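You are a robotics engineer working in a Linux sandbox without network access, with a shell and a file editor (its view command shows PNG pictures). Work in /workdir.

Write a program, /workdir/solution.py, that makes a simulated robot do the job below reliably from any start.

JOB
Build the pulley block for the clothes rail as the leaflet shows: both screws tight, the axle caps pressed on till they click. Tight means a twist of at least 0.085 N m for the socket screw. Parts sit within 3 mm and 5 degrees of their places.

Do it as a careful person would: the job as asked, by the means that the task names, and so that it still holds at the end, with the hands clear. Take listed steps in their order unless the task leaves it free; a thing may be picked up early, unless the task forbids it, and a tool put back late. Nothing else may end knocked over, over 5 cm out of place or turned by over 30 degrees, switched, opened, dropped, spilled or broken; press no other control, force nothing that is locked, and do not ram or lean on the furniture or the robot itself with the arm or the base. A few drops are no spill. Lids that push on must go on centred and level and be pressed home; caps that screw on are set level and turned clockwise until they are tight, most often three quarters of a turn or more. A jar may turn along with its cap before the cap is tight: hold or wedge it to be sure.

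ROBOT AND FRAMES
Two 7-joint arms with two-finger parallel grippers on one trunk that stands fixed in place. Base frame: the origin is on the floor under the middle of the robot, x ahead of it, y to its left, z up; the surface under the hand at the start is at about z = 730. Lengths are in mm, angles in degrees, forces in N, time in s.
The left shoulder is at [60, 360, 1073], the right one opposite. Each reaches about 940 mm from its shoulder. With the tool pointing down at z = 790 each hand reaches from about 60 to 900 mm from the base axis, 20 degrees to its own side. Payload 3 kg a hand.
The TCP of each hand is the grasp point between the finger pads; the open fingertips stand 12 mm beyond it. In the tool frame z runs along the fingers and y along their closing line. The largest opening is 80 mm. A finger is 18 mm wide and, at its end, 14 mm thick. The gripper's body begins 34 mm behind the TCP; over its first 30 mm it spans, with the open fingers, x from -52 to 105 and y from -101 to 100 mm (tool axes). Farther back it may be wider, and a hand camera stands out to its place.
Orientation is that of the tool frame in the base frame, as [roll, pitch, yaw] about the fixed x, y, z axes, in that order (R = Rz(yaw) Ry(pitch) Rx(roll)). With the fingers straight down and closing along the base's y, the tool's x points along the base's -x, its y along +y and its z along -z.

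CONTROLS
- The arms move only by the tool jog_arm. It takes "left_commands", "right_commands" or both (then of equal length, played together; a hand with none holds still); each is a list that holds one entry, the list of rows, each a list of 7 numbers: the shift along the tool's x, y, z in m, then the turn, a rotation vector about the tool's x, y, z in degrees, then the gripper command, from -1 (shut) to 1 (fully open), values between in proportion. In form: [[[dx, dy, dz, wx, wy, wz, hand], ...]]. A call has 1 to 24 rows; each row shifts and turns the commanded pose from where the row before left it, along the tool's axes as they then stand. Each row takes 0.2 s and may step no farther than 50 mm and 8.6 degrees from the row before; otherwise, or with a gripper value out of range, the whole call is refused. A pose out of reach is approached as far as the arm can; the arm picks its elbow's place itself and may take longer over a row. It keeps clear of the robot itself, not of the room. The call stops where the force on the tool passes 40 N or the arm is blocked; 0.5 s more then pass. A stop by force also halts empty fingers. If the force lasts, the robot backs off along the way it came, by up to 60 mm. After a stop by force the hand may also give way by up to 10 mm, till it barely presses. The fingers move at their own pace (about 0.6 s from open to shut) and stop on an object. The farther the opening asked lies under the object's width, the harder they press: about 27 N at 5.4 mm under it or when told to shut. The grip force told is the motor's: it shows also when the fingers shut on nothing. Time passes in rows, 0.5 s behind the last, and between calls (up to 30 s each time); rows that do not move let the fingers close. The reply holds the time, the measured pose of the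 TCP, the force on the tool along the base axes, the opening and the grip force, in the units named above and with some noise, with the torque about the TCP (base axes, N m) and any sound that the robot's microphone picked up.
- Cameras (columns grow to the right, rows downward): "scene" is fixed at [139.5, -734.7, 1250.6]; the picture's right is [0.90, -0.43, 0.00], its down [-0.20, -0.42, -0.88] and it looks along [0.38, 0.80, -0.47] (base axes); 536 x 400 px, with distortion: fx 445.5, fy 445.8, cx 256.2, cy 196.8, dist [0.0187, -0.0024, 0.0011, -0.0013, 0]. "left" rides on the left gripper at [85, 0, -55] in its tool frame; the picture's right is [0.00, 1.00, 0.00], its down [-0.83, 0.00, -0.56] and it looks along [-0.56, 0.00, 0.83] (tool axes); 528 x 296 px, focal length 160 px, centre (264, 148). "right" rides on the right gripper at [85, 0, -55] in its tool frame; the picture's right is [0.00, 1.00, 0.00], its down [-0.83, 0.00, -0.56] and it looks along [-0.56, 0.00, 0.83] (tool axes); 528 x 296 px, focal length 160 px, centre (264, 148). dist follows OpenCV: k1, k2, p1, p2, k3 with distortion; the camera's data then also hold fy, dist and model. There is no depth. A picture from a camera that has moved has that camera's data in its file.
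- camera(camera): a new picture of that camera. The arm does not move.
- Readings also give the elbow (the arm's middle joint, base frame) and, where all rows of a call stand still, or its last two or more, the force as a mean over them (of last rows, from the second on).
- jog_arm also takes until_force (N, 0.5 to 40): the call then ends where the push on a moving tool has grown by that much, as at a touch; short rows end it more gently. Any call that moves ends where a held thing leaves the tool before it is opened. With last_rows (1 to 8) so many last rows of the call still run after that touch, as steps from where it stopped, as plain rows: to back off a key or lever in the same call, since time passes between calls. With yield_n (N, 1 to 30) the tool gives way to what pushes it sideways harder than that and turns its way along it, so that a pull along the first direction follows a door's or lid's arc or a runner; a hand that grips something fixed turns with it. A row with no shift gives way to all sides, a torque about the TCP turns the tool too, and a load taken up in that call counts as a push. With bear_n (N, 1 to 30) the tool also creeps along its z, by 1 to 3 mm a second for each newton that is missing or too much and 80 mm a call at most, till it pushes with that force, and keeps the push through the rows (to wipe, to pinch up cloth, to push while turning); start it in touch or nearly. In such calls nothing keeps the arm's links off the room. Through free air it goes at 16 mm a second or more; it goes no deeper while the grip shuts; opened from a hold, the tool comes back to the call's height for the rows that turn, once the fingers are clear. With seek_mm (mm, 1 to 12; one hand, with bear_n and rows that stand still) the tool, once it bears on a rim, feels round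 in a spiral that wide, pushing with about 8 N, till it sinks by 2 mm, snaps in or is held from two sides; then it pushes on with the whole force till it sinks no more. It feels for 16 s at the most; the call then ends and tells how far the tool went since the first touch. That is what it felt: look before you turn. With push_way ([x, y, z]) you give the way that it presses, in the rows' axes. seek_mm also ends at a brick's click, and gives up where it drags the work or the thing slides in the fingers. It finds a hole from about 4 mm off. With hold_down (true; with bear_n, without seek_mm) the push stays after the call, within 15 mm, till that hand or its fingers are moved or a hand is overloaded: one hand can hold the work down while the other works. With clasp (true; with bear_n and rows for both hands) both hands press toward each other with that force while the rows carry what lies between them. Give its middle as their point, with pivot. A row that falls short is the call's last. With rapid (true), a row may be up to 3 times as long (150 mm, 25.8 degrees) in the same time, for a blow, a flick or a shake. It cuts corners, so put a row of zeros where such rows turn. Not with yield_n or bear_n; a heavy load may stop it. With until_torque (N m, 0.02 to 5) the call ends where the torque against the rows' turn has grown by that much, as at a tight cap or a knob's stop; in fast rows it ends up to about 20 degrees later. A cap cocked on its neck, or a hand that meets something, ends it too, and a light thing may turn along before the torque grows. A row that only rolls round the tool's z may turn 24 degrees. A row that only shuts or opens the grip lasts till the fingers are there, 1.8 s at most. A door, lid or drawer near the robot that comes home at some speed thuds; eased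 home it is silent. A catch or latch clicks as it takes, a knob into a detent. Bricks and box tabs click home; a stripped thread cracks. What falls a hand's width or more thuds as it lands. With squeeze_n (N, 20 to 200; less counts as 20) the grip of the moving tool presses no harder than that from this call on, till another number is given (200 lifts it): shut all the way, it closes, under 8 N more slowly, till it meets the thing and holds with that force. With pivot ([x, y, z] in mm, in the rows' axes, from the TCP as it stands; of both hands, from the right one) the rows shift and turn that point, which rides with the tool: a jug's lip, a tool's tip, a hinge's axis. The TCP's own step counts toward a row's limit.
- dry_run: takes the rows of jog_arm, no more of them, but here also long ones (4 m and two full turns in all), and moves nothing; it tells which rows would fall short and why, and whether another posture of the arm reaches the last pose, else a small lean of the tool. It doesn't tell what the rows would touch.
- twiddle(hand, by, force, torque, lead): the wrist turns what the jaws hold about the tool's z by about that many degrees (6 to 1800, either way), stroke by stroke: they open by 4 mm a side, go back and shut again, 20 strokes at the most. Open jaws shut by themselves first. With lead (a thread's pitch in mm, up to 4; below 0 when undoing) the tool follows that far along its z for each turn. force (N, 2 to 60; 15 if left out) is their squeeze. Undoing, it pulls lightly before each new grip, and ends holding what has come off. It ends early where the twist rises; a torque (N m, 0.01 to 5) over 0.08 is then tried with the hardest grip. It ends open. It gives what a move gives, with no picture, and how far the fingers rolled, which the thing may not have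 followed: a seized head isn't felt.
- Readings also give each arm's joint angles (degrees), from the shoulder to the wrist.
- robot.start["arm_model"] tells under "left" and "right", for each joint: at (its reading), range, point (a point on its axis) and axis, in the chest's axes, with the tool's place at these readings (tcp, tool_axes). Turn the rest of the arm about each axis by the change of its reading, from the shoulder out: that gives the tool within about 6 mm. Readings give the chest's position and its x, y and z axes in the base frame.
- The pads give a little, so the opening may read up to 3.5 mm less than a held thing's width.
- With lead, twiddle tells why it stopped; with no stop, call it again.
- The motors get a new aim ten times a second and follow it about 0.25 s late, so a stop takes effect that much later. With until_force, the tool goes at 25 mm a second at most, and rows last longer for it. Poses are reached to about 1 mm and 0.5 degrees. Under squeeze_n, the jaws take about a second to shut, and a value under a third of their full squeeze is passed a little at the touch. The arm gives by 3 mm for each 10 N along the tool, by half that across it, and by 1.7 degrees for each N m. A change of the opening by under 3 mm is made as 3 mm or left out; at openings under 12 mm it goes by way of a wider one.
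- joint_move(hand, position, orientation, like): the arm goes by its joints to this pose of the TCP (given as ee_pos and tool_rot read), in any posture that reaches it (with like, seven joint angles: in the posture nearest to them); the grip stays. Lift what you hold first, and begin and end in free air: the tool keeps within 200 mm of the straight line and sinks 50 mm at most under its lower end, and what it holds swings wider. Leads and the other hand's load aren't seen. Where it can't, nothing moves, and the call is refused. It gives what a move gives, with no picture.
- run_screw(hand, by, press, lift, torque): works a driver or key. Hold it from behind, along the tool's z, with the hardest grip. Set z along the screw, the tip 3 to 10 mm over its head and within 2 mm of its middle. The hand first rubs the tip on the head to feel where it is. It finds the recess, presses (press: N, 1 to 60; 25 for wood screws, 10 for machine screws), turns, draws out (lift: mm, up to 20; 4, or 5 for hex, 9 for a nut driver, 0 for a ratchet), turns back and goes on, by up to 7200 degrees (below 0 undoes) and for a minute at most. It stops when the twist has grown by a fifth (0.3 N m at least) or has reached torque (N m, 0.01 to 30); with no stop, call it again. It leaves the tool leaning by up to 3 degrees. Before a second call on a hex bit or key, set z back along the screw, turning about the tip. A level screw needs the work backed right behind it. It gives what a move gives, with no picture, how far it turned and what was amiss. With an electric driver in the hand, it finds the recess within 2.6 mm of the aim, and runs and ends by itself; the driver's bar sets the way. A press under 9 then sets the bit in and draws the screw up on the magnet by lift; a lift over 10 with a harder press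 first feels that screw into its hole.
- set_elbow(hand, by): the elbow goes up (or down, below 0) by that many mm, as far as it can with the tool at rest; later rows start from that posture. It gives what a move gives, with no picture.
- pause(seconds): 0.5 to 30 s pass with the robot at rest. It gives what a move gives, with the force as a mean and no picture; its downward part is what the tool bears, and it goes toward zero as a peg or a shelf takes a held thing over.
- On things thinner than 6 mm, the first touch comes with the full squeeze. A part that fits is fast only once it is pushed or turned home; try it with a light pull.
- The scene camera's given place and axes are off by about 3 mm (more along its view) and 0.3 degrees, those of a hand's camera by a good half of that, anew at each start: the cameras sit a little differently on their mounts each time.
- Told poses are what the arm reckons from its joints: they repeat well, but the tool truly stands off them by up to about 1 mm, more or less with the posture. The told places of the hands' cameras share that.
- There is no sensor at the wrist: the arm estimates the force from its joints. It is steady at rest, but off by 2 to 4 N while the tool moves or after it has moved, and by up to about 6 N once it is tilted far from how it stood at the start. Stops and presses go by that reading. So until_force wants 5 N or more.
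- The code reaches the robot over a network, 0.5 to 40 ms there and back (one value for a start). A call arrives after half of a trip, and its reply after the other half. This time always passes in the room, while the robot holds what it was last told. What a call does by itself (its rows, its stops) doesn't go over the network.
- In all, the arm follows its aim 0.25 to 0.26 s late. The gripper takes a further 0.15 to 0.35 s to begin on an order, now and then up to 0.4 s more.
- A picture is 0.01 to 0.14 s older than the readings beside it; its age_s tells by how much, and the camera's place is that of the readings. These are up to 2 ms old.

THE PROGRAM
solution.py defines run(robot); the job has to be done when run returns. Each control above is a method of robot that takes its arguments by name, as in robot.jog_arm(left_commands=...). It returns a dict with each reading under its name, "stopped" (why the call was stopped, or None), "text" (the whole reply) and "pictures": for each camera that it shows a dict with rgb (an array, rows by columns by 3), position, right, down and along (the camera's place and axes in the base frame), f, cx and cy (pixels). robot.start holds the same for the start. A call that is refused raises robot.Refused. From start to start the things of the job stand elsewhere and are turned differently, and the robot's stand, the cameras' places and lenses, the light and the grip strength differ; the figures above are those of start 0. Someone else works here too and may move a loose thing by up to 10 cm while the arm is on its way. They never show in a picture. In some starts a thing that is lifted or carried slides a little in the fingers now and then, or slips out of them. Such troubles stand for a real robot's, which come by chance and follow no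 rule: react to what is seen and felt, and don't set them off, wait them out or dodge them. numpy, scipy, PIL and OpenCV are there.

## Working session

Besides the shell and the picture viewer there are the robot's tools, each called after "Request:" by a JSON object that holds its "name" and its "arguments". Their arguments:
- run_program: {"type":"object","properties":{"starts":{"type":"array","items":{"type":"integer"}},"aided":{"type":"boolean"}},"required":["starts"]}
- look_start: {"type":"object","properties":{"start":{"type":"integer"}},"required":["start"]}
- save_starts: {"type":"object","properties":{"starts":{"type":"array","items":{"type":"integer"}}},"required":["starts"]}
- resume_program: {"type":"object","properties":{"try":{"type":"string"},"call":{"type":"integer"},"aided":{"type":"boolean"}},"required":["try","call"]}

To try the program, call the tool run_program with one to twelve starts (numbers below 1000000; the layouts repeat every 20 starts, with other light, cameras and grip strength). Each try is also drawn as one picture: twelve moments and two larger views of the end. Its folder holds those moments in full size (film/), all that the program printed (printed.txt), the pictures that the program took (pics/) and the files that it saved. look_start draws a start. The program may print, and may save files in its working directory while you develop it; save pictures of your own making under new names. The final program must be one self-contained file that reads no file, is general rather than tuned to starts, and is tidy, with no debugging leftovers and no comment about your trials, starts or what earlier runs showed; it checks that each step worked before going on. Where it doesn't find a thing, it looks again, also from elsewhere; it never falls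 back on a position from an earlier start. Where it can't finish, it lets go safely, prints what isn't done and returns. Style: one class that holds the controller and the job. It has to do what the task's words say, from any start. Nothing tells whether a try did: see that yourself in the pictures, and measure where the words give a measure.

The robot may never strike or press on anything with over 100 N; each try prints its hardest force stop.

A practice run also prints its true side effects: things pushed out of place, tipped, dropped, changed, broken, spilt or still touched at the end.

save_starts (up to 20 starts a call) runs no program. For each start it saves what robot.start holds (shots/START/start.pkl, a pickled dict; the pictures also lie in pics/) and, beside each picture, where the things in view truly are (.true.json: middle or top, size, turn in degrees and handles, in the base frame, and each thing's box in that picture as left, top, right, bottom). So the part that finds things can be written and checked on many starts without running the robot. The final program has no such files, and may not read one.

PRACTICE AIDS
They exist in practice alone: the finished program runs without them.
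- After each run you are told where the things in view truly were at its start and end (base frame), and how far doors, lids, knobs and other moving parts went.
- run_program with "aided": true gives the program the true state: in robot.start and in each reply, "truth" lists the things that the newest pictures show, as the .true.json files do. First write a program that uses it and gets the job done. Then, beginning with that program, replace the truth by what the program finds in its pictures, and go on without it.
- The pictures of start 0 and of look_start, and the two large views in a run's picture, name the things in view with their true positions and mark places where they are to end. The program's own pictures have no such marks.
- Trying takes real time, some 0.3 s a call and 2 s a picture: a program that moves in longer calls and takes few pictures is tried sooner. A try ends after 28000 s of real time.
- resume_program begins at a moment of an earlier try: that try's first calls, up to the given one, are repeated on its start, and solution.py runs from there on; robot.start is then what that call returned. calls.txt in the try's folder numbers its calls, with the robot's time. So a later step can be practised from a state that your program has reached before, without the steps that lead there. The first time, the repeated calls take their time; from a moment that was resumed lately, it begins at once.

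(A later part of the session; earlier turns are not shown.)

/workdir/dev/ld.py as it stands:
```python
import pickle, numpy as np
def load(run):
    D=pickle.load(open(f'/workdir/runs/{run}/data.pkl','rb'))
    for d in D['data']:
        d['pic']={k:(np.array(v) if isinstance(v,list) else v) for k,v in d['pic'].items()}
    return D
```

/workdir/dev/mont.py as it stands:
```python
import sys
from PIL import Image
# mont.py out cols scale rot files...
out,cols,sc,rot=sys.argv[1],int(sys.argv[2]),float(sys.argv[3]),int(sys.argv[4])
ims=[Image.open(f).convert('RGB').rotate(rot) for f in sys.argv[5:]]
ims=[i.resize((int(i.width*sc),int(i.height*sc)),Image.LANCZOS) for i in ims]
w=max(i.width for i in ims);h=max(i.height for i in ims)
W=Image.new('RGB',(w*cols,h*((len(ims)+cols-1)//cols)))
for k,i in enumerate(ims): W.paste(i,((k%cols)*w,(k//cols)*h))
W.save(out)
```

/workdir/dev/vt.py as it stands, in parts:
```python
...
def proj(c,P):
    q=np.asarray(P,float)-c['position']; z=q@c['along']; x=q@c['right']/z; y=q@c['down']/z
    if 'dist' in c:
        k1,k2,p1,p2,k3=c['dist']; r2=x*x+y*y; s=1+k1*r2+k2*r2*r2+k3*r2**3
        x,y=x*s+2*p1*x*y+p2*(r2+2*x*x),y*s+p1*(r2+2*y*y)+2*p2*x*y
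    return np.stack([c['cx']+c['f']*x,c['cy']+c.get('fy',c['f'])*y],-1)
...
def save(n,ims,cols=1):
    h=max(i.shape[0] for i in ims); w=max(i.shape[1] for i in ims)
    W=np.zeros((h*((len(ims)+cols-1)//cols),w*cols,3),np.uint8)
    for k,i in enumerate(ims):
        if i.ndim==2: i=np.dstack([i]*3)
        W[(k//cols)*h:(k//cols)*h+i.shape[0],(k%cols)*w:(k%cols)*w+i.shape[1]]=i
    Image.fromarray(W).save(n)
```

View /workdir/a.png

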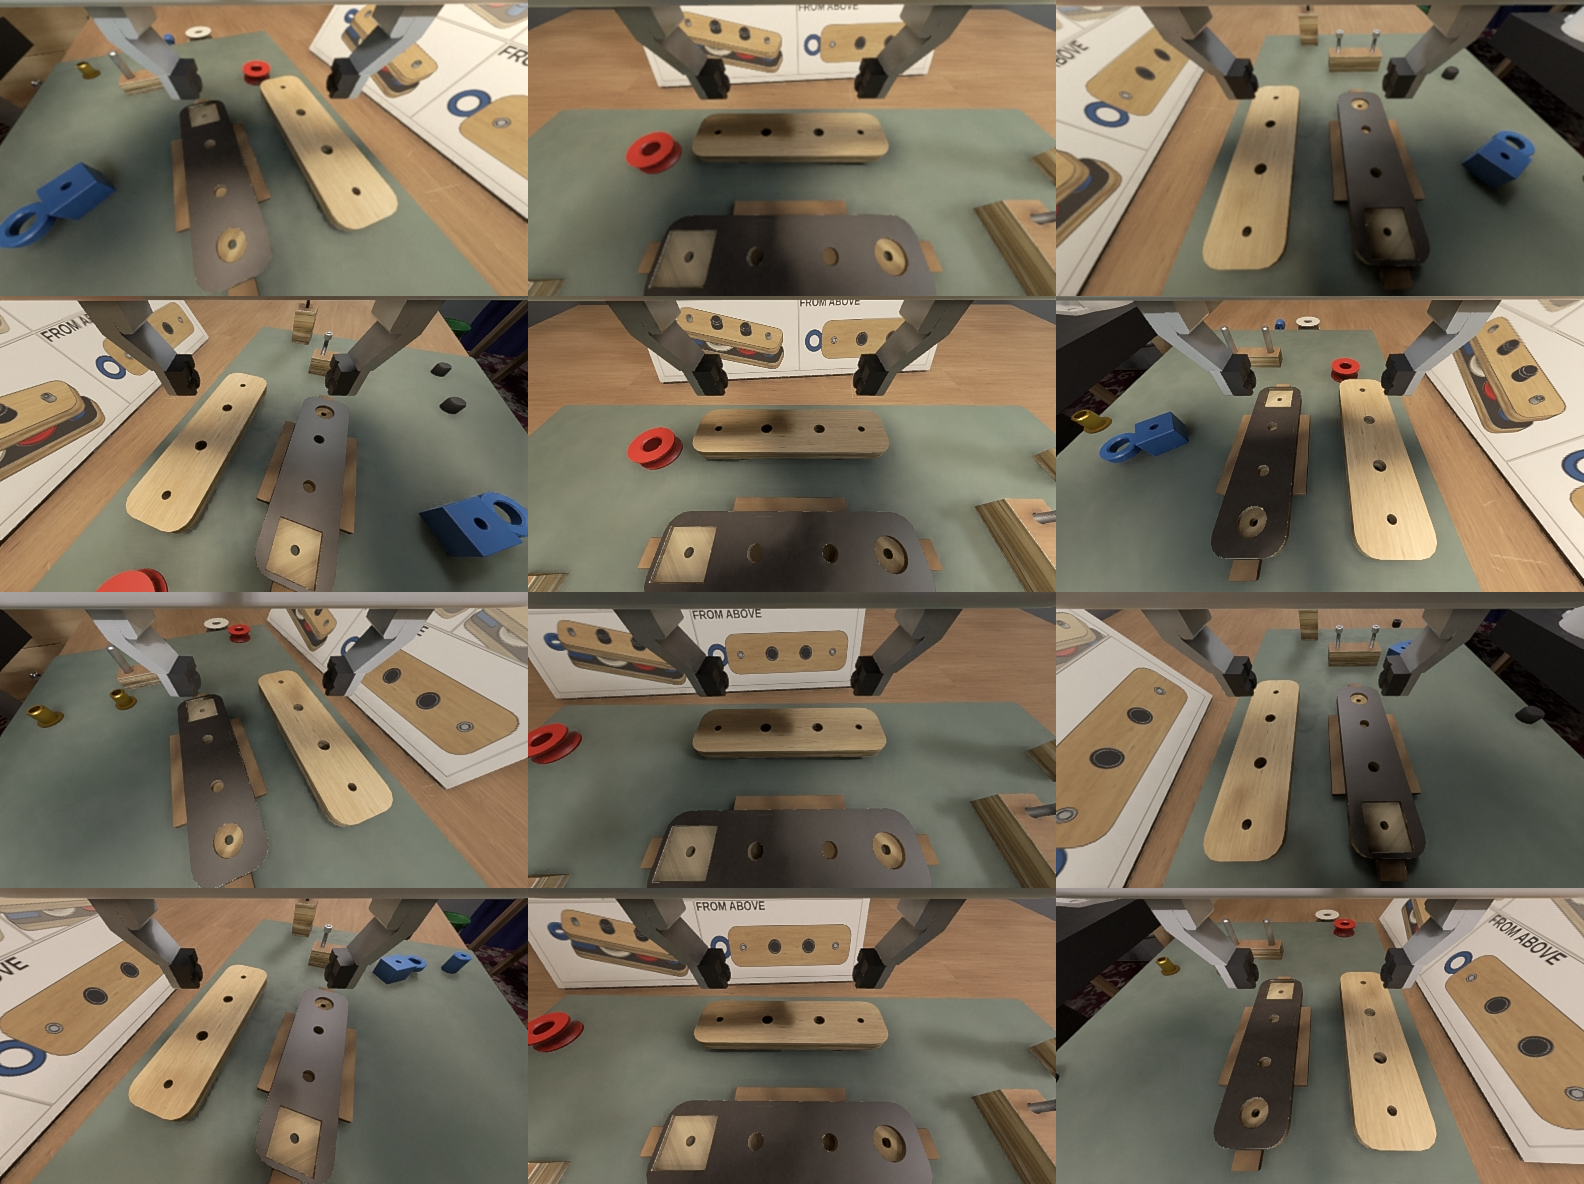

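View /workdir/b.png

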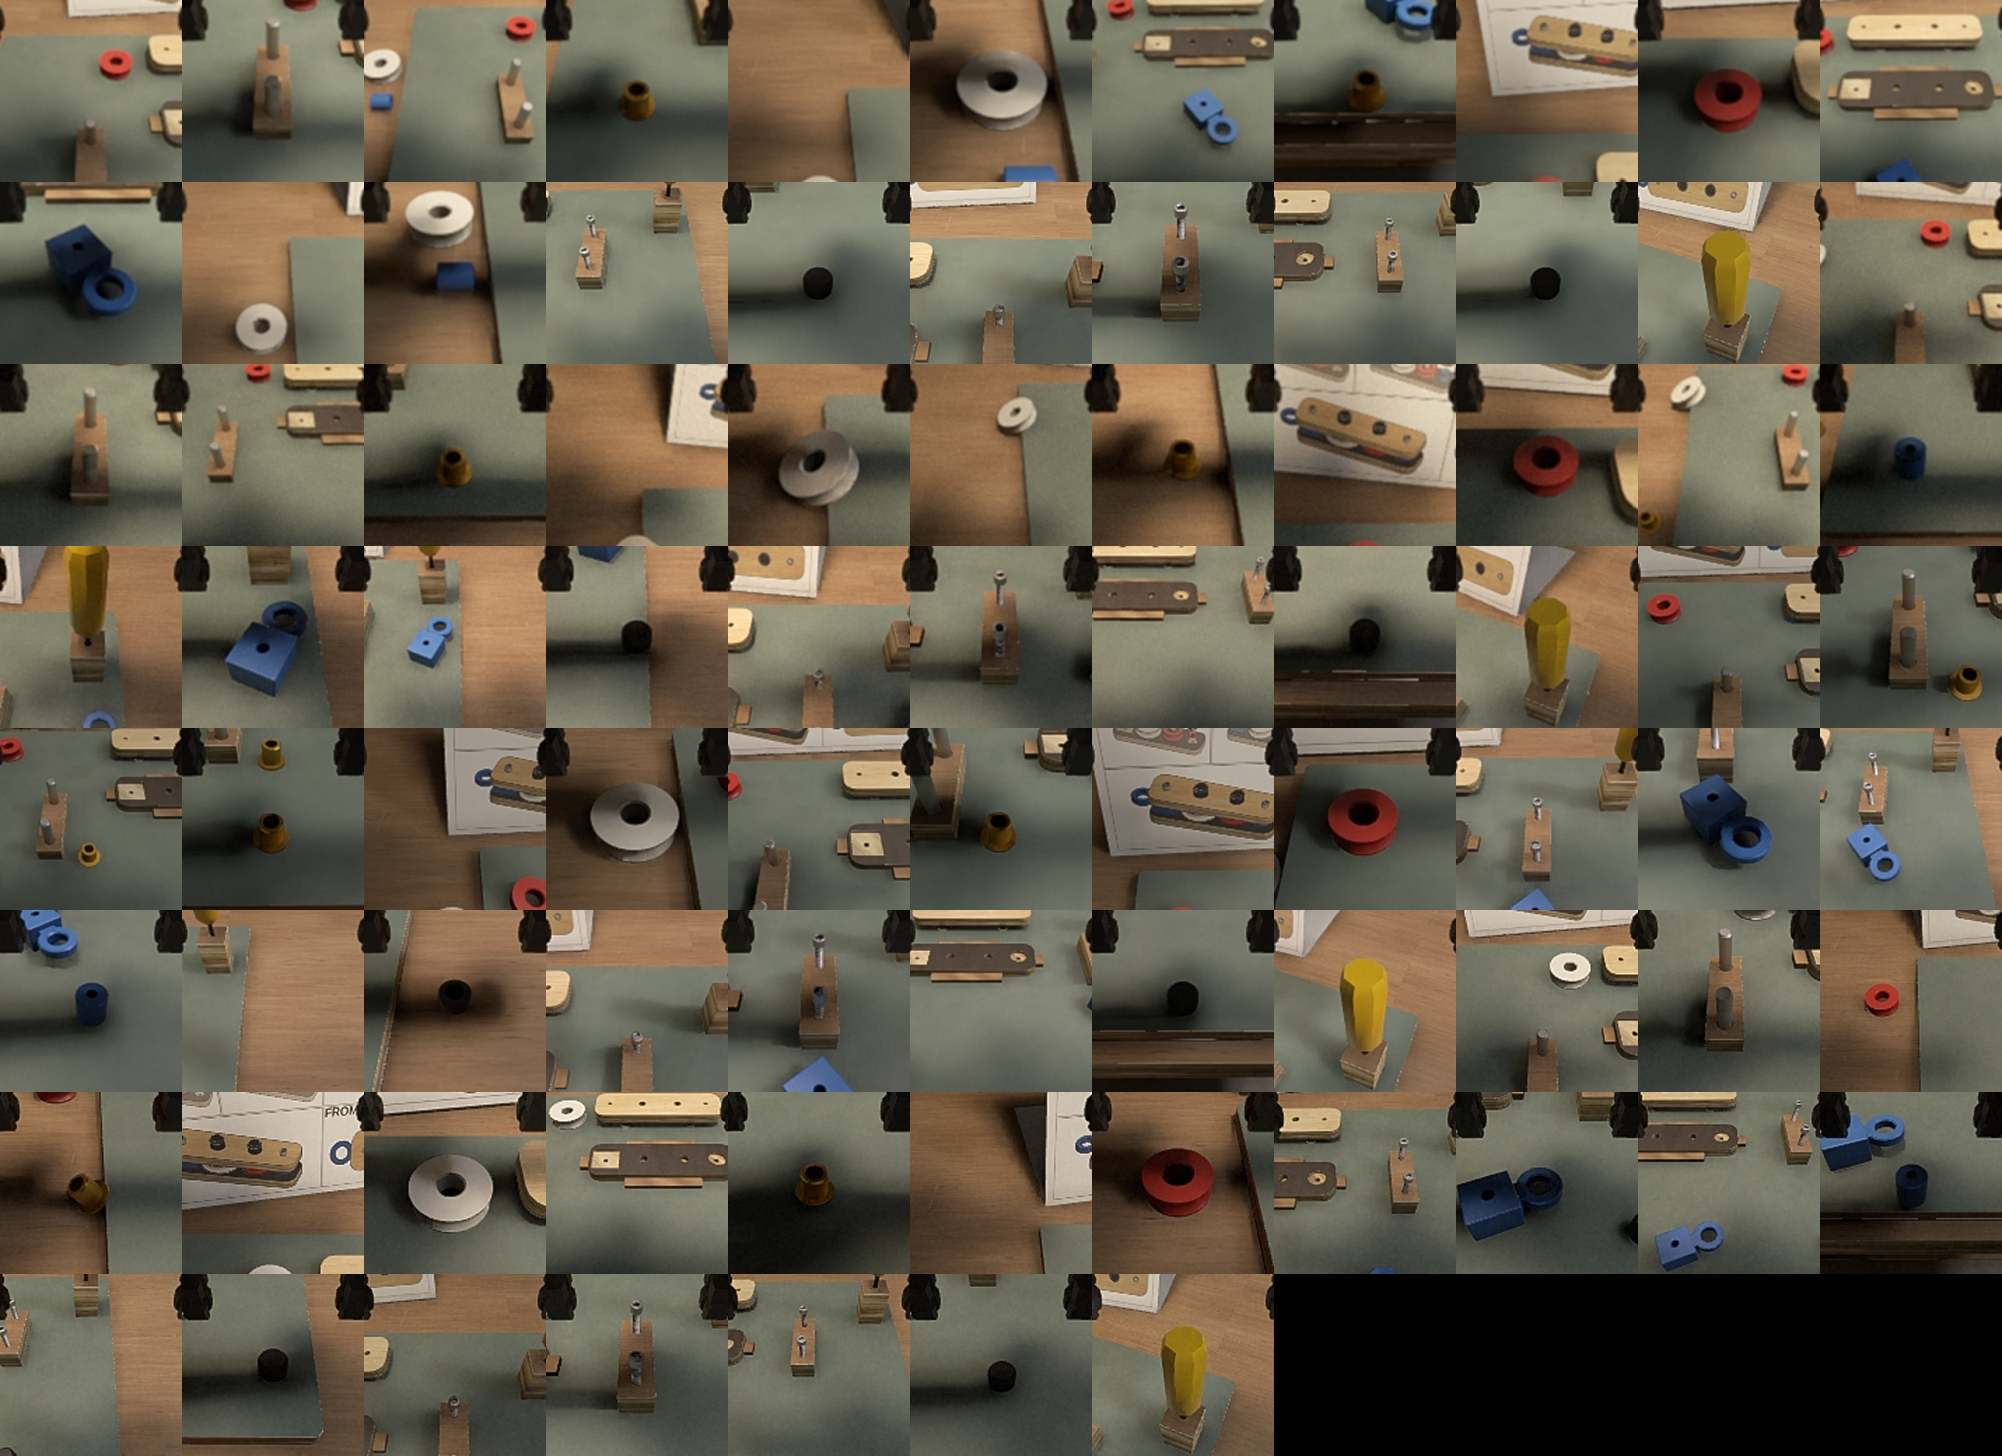

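```bash
cd /workdir && cp solution.py dev/collect.py && ls runs/011_start25 runs/011_start25/film runs/002_start0/pics | head -60; python - <<'E'
from PIL import Image
import glob
fs=sorted(glob.glob('/workdir/runs/011_start25/film/*'))
print([ (f.split('/')[-1],Image.open(f).size) for f in fs])
E
```

```text
runs/002_start0/pics:
000_left.json
000_left.png
000_right.json
000_right.png
000_scene.json
000_scene.png
003_right.json
003_right.png
005_right.json
005_right.png
008_right.json
008_right.png
010_right.json
010_right.png
012_right.json
012_right.png
014_right.json
014_right.png
017_right.json
017_right.png
019_right.json
019_right.png
021_right.json
021_right.png
025_right.json
025_right.png
027_right.json
027_right.png
029_right.json
029_right.png
031_right.json
031_right.png
033_right.json
033_right.png
036_right.json
036_right.png
038_right.json
038_right.png
040_right.json
040_right.png
042_right.json
042_right.png
045_right.json
045_right.png
046_right.json
046_right.png
049_left.json
049_left.png
051_left.json
051_left.png
054_left.json
054_left.png
056_left.json
056_left.png

runs/011_start25:
calls.txt
data.pkl
film
[('00_0s.png', (640, 400)), ('01_12s.png', (640, 400)), ('02_17s.png', (640, 400)), ('03_28s.png', (640, 400)), ('04_33s.png', (640, 400)), ('05_45s.png', (640, 400)), ('06_51s.png', (640, 400)), ('07_63s.png', (640, 400)), ('08_68s.png', (640, 400)), ('09_80s.png', (640, 400)), ('10_86s.png', (640, 400)), ('11_95s.png', (640, 400))]
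```

```bash
cd /workdir && python dev/mont.py a.png 3 1 0 runs/011_start25/film/0[3-9]* runs/011_start25/film/10* runs/011_start24/film/04*
```

```text
(no output)
```

View /workdir/a.png

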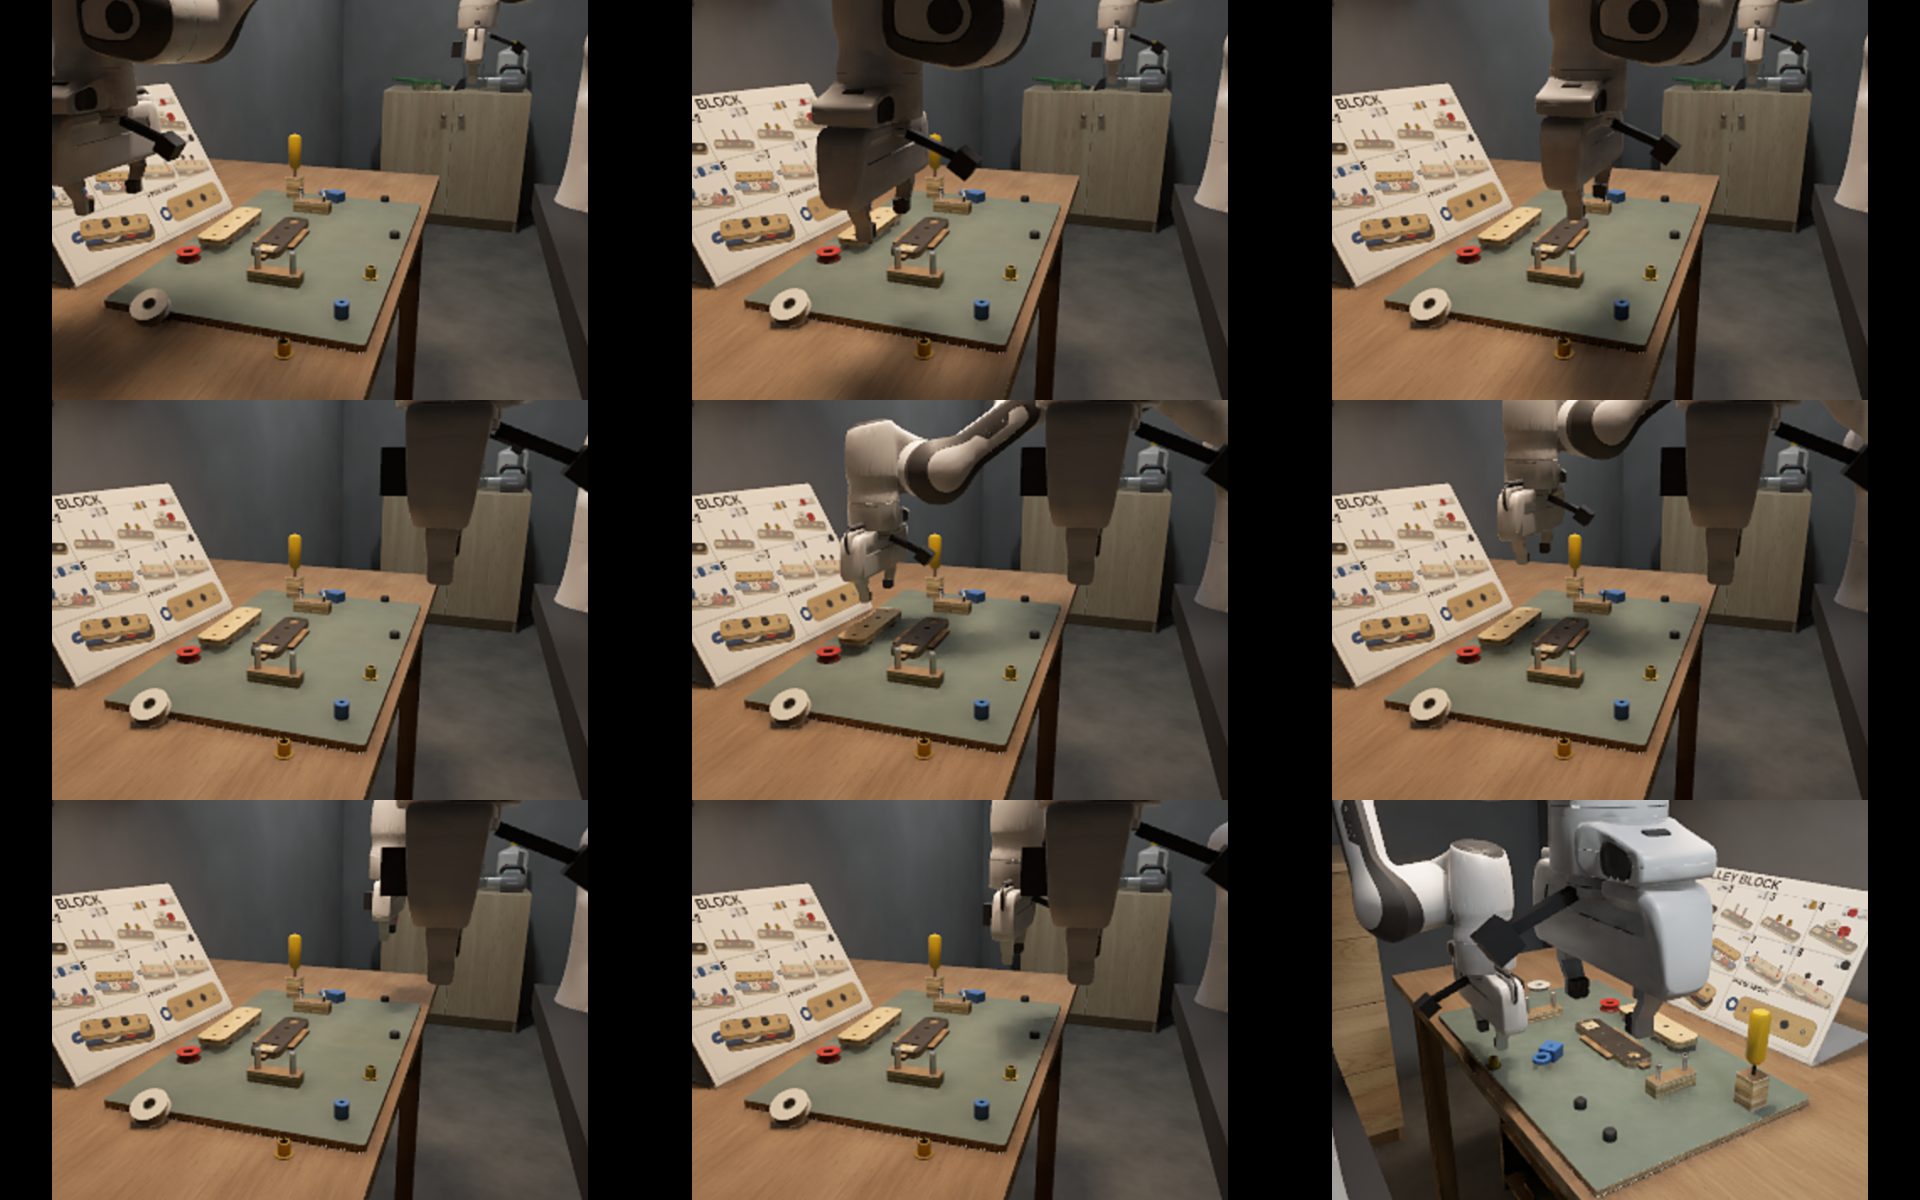

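```bash
cd /workdir && cat > dev/hand_ov.py <<'E'
import sys,pickle; sys.path.insert(0,'dev')
import numpy as np, cv2, vt
from scipy.spatial.transform import Rotation as Rot
boxes=[((-32,32),(-102,102),(-100,-34)),((-52,-32),(-25,25),(-90,-45)),((66,105),(-16,16),(-78,-38)),((-9,9),(40,56),(-34,12)),((-9,9),(-56,-40),(-34,12)),((-45,45),(-45,45),(-160,-100))]
ims=[]
for s in map(int,sys.argv[1:]):
    S=pickle.load(open(f'shots/{s}/start.pkl','rb')); c={k:(np.array(v) if isinstance(v,list) else v) for k,v in S['pictures']['scene'].items()}
    for h in ('left','right'):
        p=np.array(S[h+'_ee_pos']); R=Rot.from_euler('xyz',S[h+'_tool_rot'],degrees=True).as_matrix()
        u=vt.proj(c,p+R@[0,0,-60]); 
        if not(0<u[0]<536 and 20<u[1]<400): continue
        k=4; im=cv2.resize(c['rgb'],None,fx=k,fy=k,interpolation=cv2.INTER_CUBIC); im=(255*(im/255.)**.7).astype(np.uint8)
        for b in boxes:
            C=np.array([[x,y,z] for x in b[0] for y in b[1] for z in b[2]]); U=vt.proj(c,C@R.T+p)*k
            for i in range(8):
                for j in (1,2,4):
                    if i&j==0: cv2.line(im,tuple(U[i].astype(int)),tuple(U[i|j].astype(int)),(255,0,0),1)
        im=cv2.copyMakeBorder(im,400,400,400,400,0); u=(u*k+400).astype(int)
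        ims.append(im[u[1]-330:u[1]+230,u[0]-300:u[0]+300].copy()); cv2.putText(ims[-1],f'{s}{h}',(5,20),0,.7,(0,255,0))
vt.save('a.png',ims[:9],3)
E
python dev/hand_ov.py 3 11 14 9 6 12 13
```

```text
(no output)
```

View /workdir/a.png

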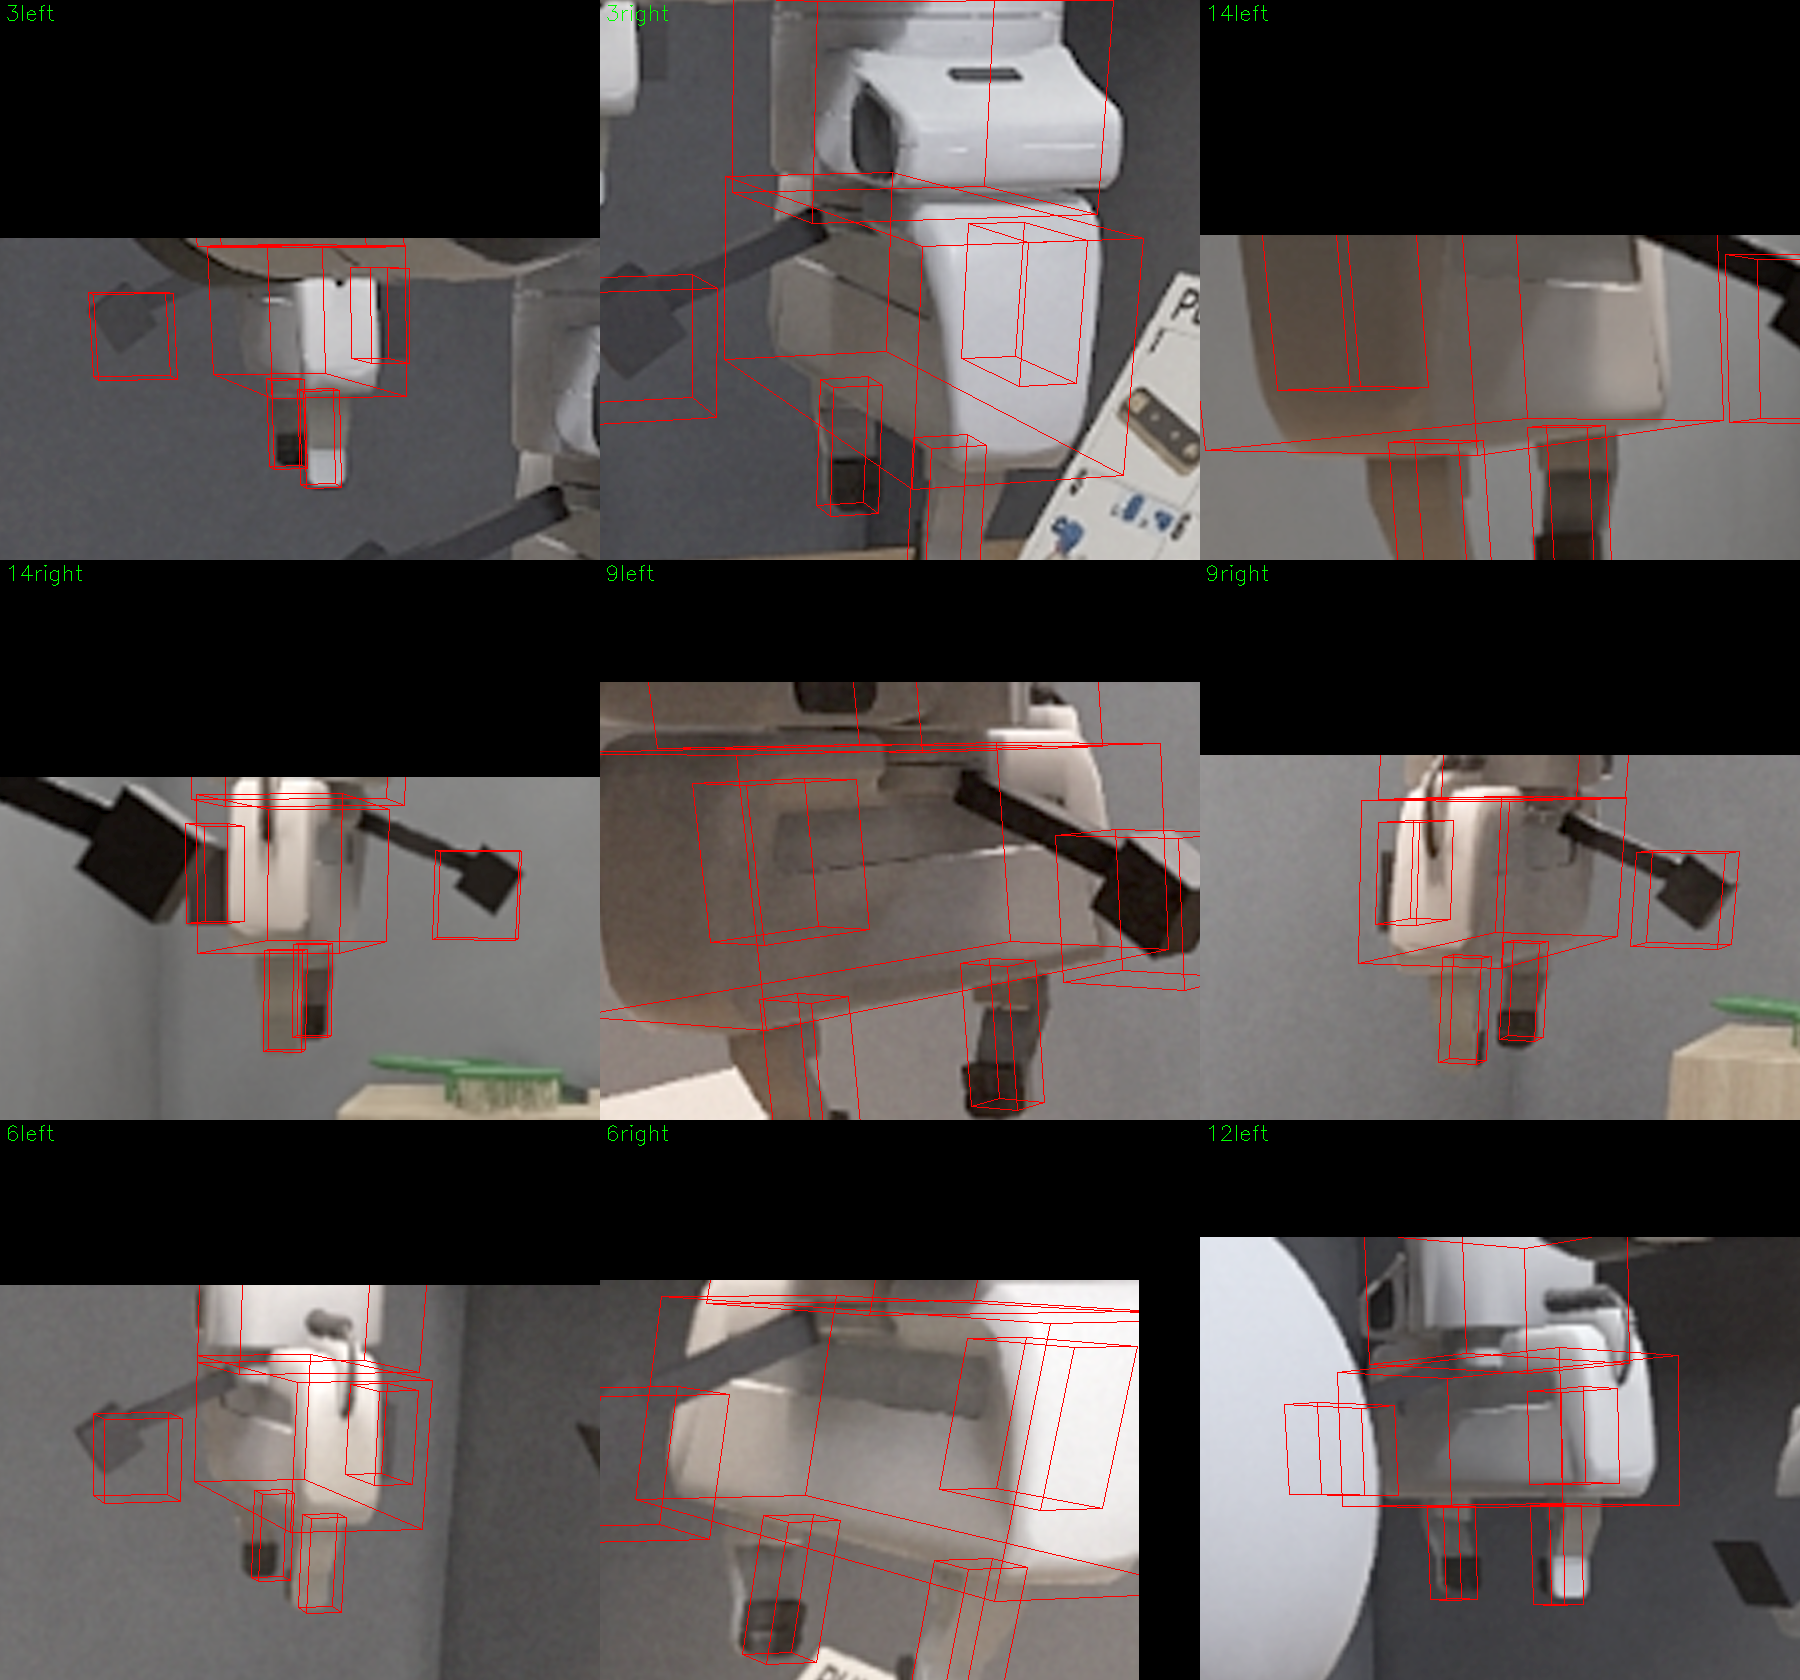

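```bash
cd /workdir
cat > dev/p1.py <<'E'
from types import SimpleNamespace as Record

import cv2
import numpy as np
from scipy.spatial.transform import Rotation


def pose(position=(0, 0, 0), yaw=0, pitch=0, roll=0):
    matrix = np.eye(4)
    matrix[:3, :3] = Rotation.from_euler('xyz', [roll, pitch, yaw], degrees=True).as_matrix()
    matrix[:3, 3] = position
    return matrix


def carry(matrix, points):
    return np.asarray(points, float) @ matrix[:3, :3].T + matrix[:3, 3]


def nudged(matrix, change):
    """Shift a pose (mm) and turn it about its own origin (degrees), in the outer frame's axes."""
    result = matrix.copy()
    result[:3, :3] = Rotation.from_rotvec(change[3:6], degrees=True).as_matrix() @ matrix[:3, :3]
    result[:3, 3] += change[:3]
    return result


def slab(x, y, z, radius=0):
    """An upright prism with rounded corners, given by its spans."""
    return (np.mean(x), np.mean(y), np.ptp(x) / 2, np.ptp(y) / 2, radius, *z)


def disc(radius, z, x=0, y=0):
    return (x, y, radius, radius, radius, *z)


def prism_distance(prisms, points, longer=0):
    x, y, half_x, half_y, radius, low, high = prisms.T
    dx = np.abs(points[..., 0, None] - x) - half_x + radius
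    dy = np.abs(points[..., 1, None] - y) - half_y + radius
    side = np.hypot(np.maximum(dx, 0), np.maximum(dy, 0)) + np.minimum(np.maximum(dx, dy), 0) - radius
    end = np.maximum(low - points[..., 2, None], points[..., 2, None] - high) - longer
    return (np.hypot(np.maximum(side, 0), np.maximum(end, 0)) + np.minimum(np.maximum(side, end), 0)).min(-1)


def distance(body, points):
    """Signed distance of points, in the body's own frame, from its surface."""
    outside = prism_distance(body.solids, points)
    if len(body.holes):
        return np.maximum(outside, -prism_distance(body.holes, points, longer=0.5))
    return outside


def outline(prism, spacing):
    """Points round a prism's foot and the directions of its rim there."""
    x, y, half_x, half_y, radius, low, _ = prism
    angles = np.radians([np.linspace(a, a + 90, 13) for a in (0, 90, 180, 270)])
    corners = np.array([[1, 1], [-1, 1], [-1, -1], [1, -1]]) * [half_x - radius, half_y - radius]
    path = (corners[:, None] + radius * np.stack([np.cos(angles), np.sin(angles)], -1)).reshape(-1, 2)
    path = np.vstack([path, path[:1]]) + [x, y]
    length = np.r_[0, np.cumsum(np.linalg.norm(np.diff(path, axis=0), axis=1))]
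    count = max(12, int(length[-1] / spacing))
    marks = (np.arange(count) + 0.5) * length[-1] / count
    behind, ahead = (np.stack([np.interp(marks + d, length, path[:, 0]), np.interp(marks + d, length, path[:, 1]),
                               np.full(count, low)], -1) for d in (-0.2, 0.2))
    return (behind + ahead) / 2, (ahead - behind) * length[-1] / count / 0.4


def shape(solids, holes=(), spacing=1.5, **facts):
    """A body of upright prisms with prisms cut out of it, and points along all their rims."""
    body = Record(solids=np.array(solids, float), holes=np.array(holes, float).reshape(-1, 7), spacing=spacing, **facts)
    body.outlines = [(prism, *outline(prism, spacing)) for prism in [*body.solids, *body.holes]]
    body.rims = np.vstack([points + [0, 0, lift] for prism, points, _ in body.outlines for lift in (0, prism[6] - prism[5])])
    body.steps = np.vstack([steps for _, _, steps in body.outlines for _ in range(2)])
    on_surface = np.abs(distance(body, body.rims)) < 0.2
    body.rims, body.steps = body.rims[on_surface], body.steps[on_surface]
    body.radius = np.linalg.norm(body.rims, axis=1).max()
    return body


def visible_edges(body, to_camera):
    """The rims and upright contours of a body that a camera can see: points and steps along them."""
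    eye = np.linalg.inv(to_camera)[:3, 3]
    points, steps = [body.rims], [body.steps]
    for x, y, half_x, half_y, radius, low, high in body.solids:
        corners = np.array([[1, 1], [-1, 1], [-1, -1], [1, -1]]) * [half_x - radius, half_y - radius] + [x, y]
        if radius:
            rays = eye[:2] - corners
            gaps = np.maximum(np.linalg.norm(rays, axis=1), radius)
            angles = np.arctan2(rays[:, 1], rays[:, 0]) + np.outer([1, -1], np.arccos(radius / gaps))
            corners = np.unique((corners + radius * np.stack([np.cos(angles), np.sin(angles)], -1)).reshape(-1, 2), axis=0)
        count = max(1, round((high - low) / body.spacing))
        heights = low + (np.arange(count) + 0.5) * (high - low) / count
        lines = np.array([[*corner, z] for corner in corners for z in heights])
        lines = lines[np.abs(distance(body, lines)) < 0.05]
        points.append(lines)
        steps.append(np.tile([0, 0, (high - low) / count], (len(lines), 1)))
    points, steps = np.vstack(points), np.vstack(steps)
    rays = eye - points
    rays /= np.linalg.norm(rays, axis=1, keepdims=True)
    marks = np.r_[0.6, np.arange(1.5, min(2 * body.radius, 45), 1.5)]
    seen = distance(body, points[:, None] + rays[:, None] * marks[:, None]).min(1) > -0.1
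    return points[seen], steps[seen]


def pixels(view, points):
    """Where points in the camera's frame lie in the picture."""
    return points[..., :2] / np.maximum(points[..., 2:], 1) * view.focal + view.centre


def sample(image, spots):
    flat = spots.reshape(-1, spots.shape[-2], 2).astype(np.float32)
    values = cv2.remap(image, flat, None, cv2.INTER_LINEAR, borderMode=cv2.BORDER_CONSTANT)
    return values.reshape(spots.shape[:-1] + image.shape[2:])


def drawn_edges(view, body, to_camera):
    """Visible edge points of a body with their pixels, normals and lengths in the picture."""
    points, steps = visible_edges(body, to_camera)
    spots = pixels(view, carry(to_camera, points))
    along = pixels(view, carry(to_camera, points + steps)) - spots
    lengths = np.linalg.norm(along, axis=1) + 1e-6
    return Record(points=points, spots=spots, normals=along[:, ::-1] * [1, -1] / lengths[:, None], lengths=lengths)


def fit_edges(pairs, relative, spread, widths=(2.0, 1.0, 0.7)):
    """Find the parameters under which the bodies' edges lie on the pictures' edges.

    pairs: (view, body); relative(parameters): each body's pose in its camera; spread: how far
    each parameter may be off; widths: the search range of each round, in pixels.
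    """
    spread = np.asarray(spread, float)
    free = np.flatnonzero(spread)
    found = np.zeros(len(spread))
    for width in widths:
        offsets = np.arange(-3 * width - 1, 3 * width + 1.01, 0.25)
        moved = [relative(found + 0.01 * spread[k] * np.eye(len(spread))[k]) for k in free]
        slopes, profiles, weights = [], [], []
        for index, ((view, body), to_camera) in enumerate(zip(pairs, relative(found))):
            edges = drawn_edges(view, body, to_camera)
            slopes.append(np.stack([((pixels(view, carry(poses[index], edges.points)) - edges.spots) * edges.normals).sum(1)
                                    for poses in moved], 1) * 100)
            colours = sample(view.image, edges.spots[:, None] + edges.normals[:, None] * offsets[:, None])
            rises = (colours[:, 4:] - colours[:, :-4]) / (colours.mean(1, keepdims=True) + 10)
            profiles.append(np.linalg.norm(rises, axis=2))
            weights.append(edges.lengths * (sample(view.clear, edges.spots) > 0.99))
        slopes, profiles, weights = np.vstack(slopes), np.vstack(profiles), np.concatenate(weights)
        offsets, before = offsets[2:-2], found[free] / spread[free]
        change = np.zeros(len(free))
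        for _ in range(12):
            near = np.exp(-0.5 * ((offsets - (slopes @ change)[:, None]) / width) ** 2)
            votes = (profiles / 0.12) ** 4 * near + 1e-9
            targets = votes @ offsets / votes.sum(1)
            strength = (profiles * near).max(1)
            trust = weights * strength ** 2 / (strength ** 2 + 0.15 ** 2)
            trust = trust / (1 + ((targets - slopes @ change) / width) ** 2) / width ** 2
            change = np.linalg.solve((slopes.T * trust) @ slopes + np.eye(len(free)), slopes.T @ (trust * targets) - before)
        found[free] += change * spread[free]
    return found
E
cat > dev/tv.py <<'E'
import sys; sys.path.insert(0,'/workdir/dev')
from p1 import *
from ld import load
import vt
def mkview(d,mount=np.eye(4)):
    c=d['pic']; T=np.eye(4); T[:3,:3]=np.stack([c['right'],c['down'],c['along']],1); T[:3,3]=c['position']
    u,_,v=np.linalg.svd(T[:3,:3]); T[:3,:3]=u@v
    tool=pose(d['pos'],d['rot'][2],d['rot'][1],d['rot'][0])
    V=Record(rgb=c['rgb'],image=cv2.GaussianBlur(c['rgb'].astype(np.float32),(0,0),0.6),focal=c['f'],centre=np.array([c['cx'],c['cy']])-0.5,camera=T@mount,tool=tool,told=T)
    clear=np.ones(c['rgb'].shape[:2],np.float32); clear[-16:]=0; clear[:2]=0; clear[:,:2]=0; clear[:,-2:]=0
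    w=d['width']/2
    for s in (1,-1):
        P=np.array([[x,s*(w+y),z] for x in (-11,11) for y,z in ((-1,13),(17,13),(-1,-36),(30,-36))])
        U=pixels(V,carry(np.linalg.inv(V.camera)@tool,P))
        cv2.fillConvexPoly(clear,cv2.convexHull(np.round(U).astype(np.int32)),0)
    V.clear=clear
    return V
def overlay(V,items,k=4,box=None,gamma=.7,mask=True):
    im=cv2.resize(V.rgb,None,fx=k,fy=k,interpolation=cv2.INTER_CUBIC); im=(255*(im/255.)**gamma).astype(np.uint8)
    allp=[]
    if mask:
        cs,_=cv2.findContours(cv2.resize((V.clear<.5).astype(np.uint8),None,fx=k,fy=k,interpolation=0),cv2.RETR_LIST,cv2.CHAIN_APPROX_NONE); cv2.drawContours(im,cs,-1,(0,120,255),1)
    for body,T in items:
        e=drawn_edges(V,body,np.linalg.inv(V.camera)@T); U=(e.spots+.5)*k-.5; allp.append(U)
        for u in U:
            if 0<=u[0]<im.shape[1] and 0<=u[1]<im.shape[0]: cv2.circle(im,tuple(np.round(u*16).astype(int)),10,(255,0,255),-1,cv2.LINE_AA,4)
    if box:
        c=np.vstack(allp); c=((c.max(0)+c.min(0))/2).astype(int); im=cv2.copyMakeBorder(im,box,box,box,box,0)
        c=np.clip(c,0,[528*k,296*k])
        im=im[c[1]:c[1]+2*box,c[0]:c[0]+2*box]
    return im[::-1,::-1].copy()
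E
cat > dev/t_cal.py <<'E'
from tv import *
import time
HOLES=[disc(5.1,(-6,6),y=25),disc(5.1,(-6,6),y=-25),disc(3.3,(-6,6),y=71),disc(3.3,(-6,6),y=-65)]
UP=shape([slab((-26,26),(-87.5,90.5),(-6,6),13)],HOLES,spacing=2)
LO=shape([slab((-26,26),(-87.5,90.5),(-6,6),13)],HOLES[:2]+[disc(3.0,(-6,2),y=71),disc(3.0,(-6,2),y=-65),slab((-15.5,15.5),(55.5,86.5),(2,6)),disc(10.5,(2,6),y=-65)],spacing=2)
def calib(D,h,widths=(3,2,1,.7,.7)):
    c=[t for t in D['truth'] if t['name']=='lower cheek'][0]['centre']; cx,cy=c[0],c[1]-1
    Vs=[mkview(d) for d in D['data'] if d['tag']=='calib' and d['hand']==h]
    L=pose((cx,cy,748)); U=pose((cx+98,cy,758))
    pairs=[(V,b) for V in Vs for b in (LO,UP)]
    def parts(x): return nudged(np.eye(4),x[:6]),nudged(L,[x[6],x[7],0,0,0,x[8]]),nudged(U,[x[9],x[10],x[12],0,0,x[11]])
    def rel(x):
        m,l,u=parts(x); return [np.linalg.inv(V.told@m)@T for V in Vs for T in (l,u)]
    x=fit_edges(pairs,rel,[2,2,2,.3,.3,.3,3,3,1,3,3,1,.3],widths)
    return x,parts(x),Vs
if __name__=='__main__':
  for r in ['011_start24','011_start25','011_start29','011_start32']:
    D=load(r)
    for h in ('left','right'):
        t=time.time(); x,(m,l,u),Vs=calib(D,h); print(r,h,np.round(x,2),round(time.time()-t,2))
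  for V in Vs: V.camera=V.told@m
  vt.save('a.png',[overlay(Vs[2],[(LO,l),(UP,u)],k=6)[400:,900:2500]],1)
  vt.save('b.png',[overlay(Vs[1],[(LO,l),(UP,u)],k=6)[300:,600:2600]],1)
E
cd dev && python t_cal.py && mv a.png b.png ..
```

```text
011_start24 left [ 1.65 -2.05  2.54  0.04 -0.55  1.15  0.57  1.56 -1.05  0.63 -0.17 -1.08
 -0.33] 0.28
011_start24 right [ 0.63 -1.17  3.25  0.14 -0.5   0.87 -0.88  0.08 -1.18 -0.77 -2.03 -1.23
 -0.2 ] 0.26
011_start25 left [ 0.5   0.17 -1.51 -0.05 -0.2   0.61 -1.09  0.43 -0.5  -1.07 -0.75 -0.54
  0.12] 0.28
011_start25 right [ 1.28 -0.17 -2.46  0.19 -0.57  0.62  0.84  0.09 -0.96  1.18 -1.33 -0.89
  0.26] 0.28
011_start29 left [-1.08  0.58  1.08  0.09 -0.2   0.44 -0.89  0.22 -0.24 -0.74 -0.16 -0.2
 -0.52] 0.27
011_start29 right [-0.94 -1.01  1.24  0.2   0.32 -0.61  1.2  -2.56  0.55  1.32 -1.72  0.45
 -0.28] 0.24
011_start32 left [-1.3  -2.18  5.01  0.01 -0.27  0.23  0.05  1.42 -0.41  0.26  0.66 -0.37
  0.02] 0.24
011_start32 right [ 1.58 -0.81 -4.38  0.11 -0.3   0.49 -1.02 -1.12 -0.65 -0.75 -1.89 -0.55
  0.27] 0.25
```

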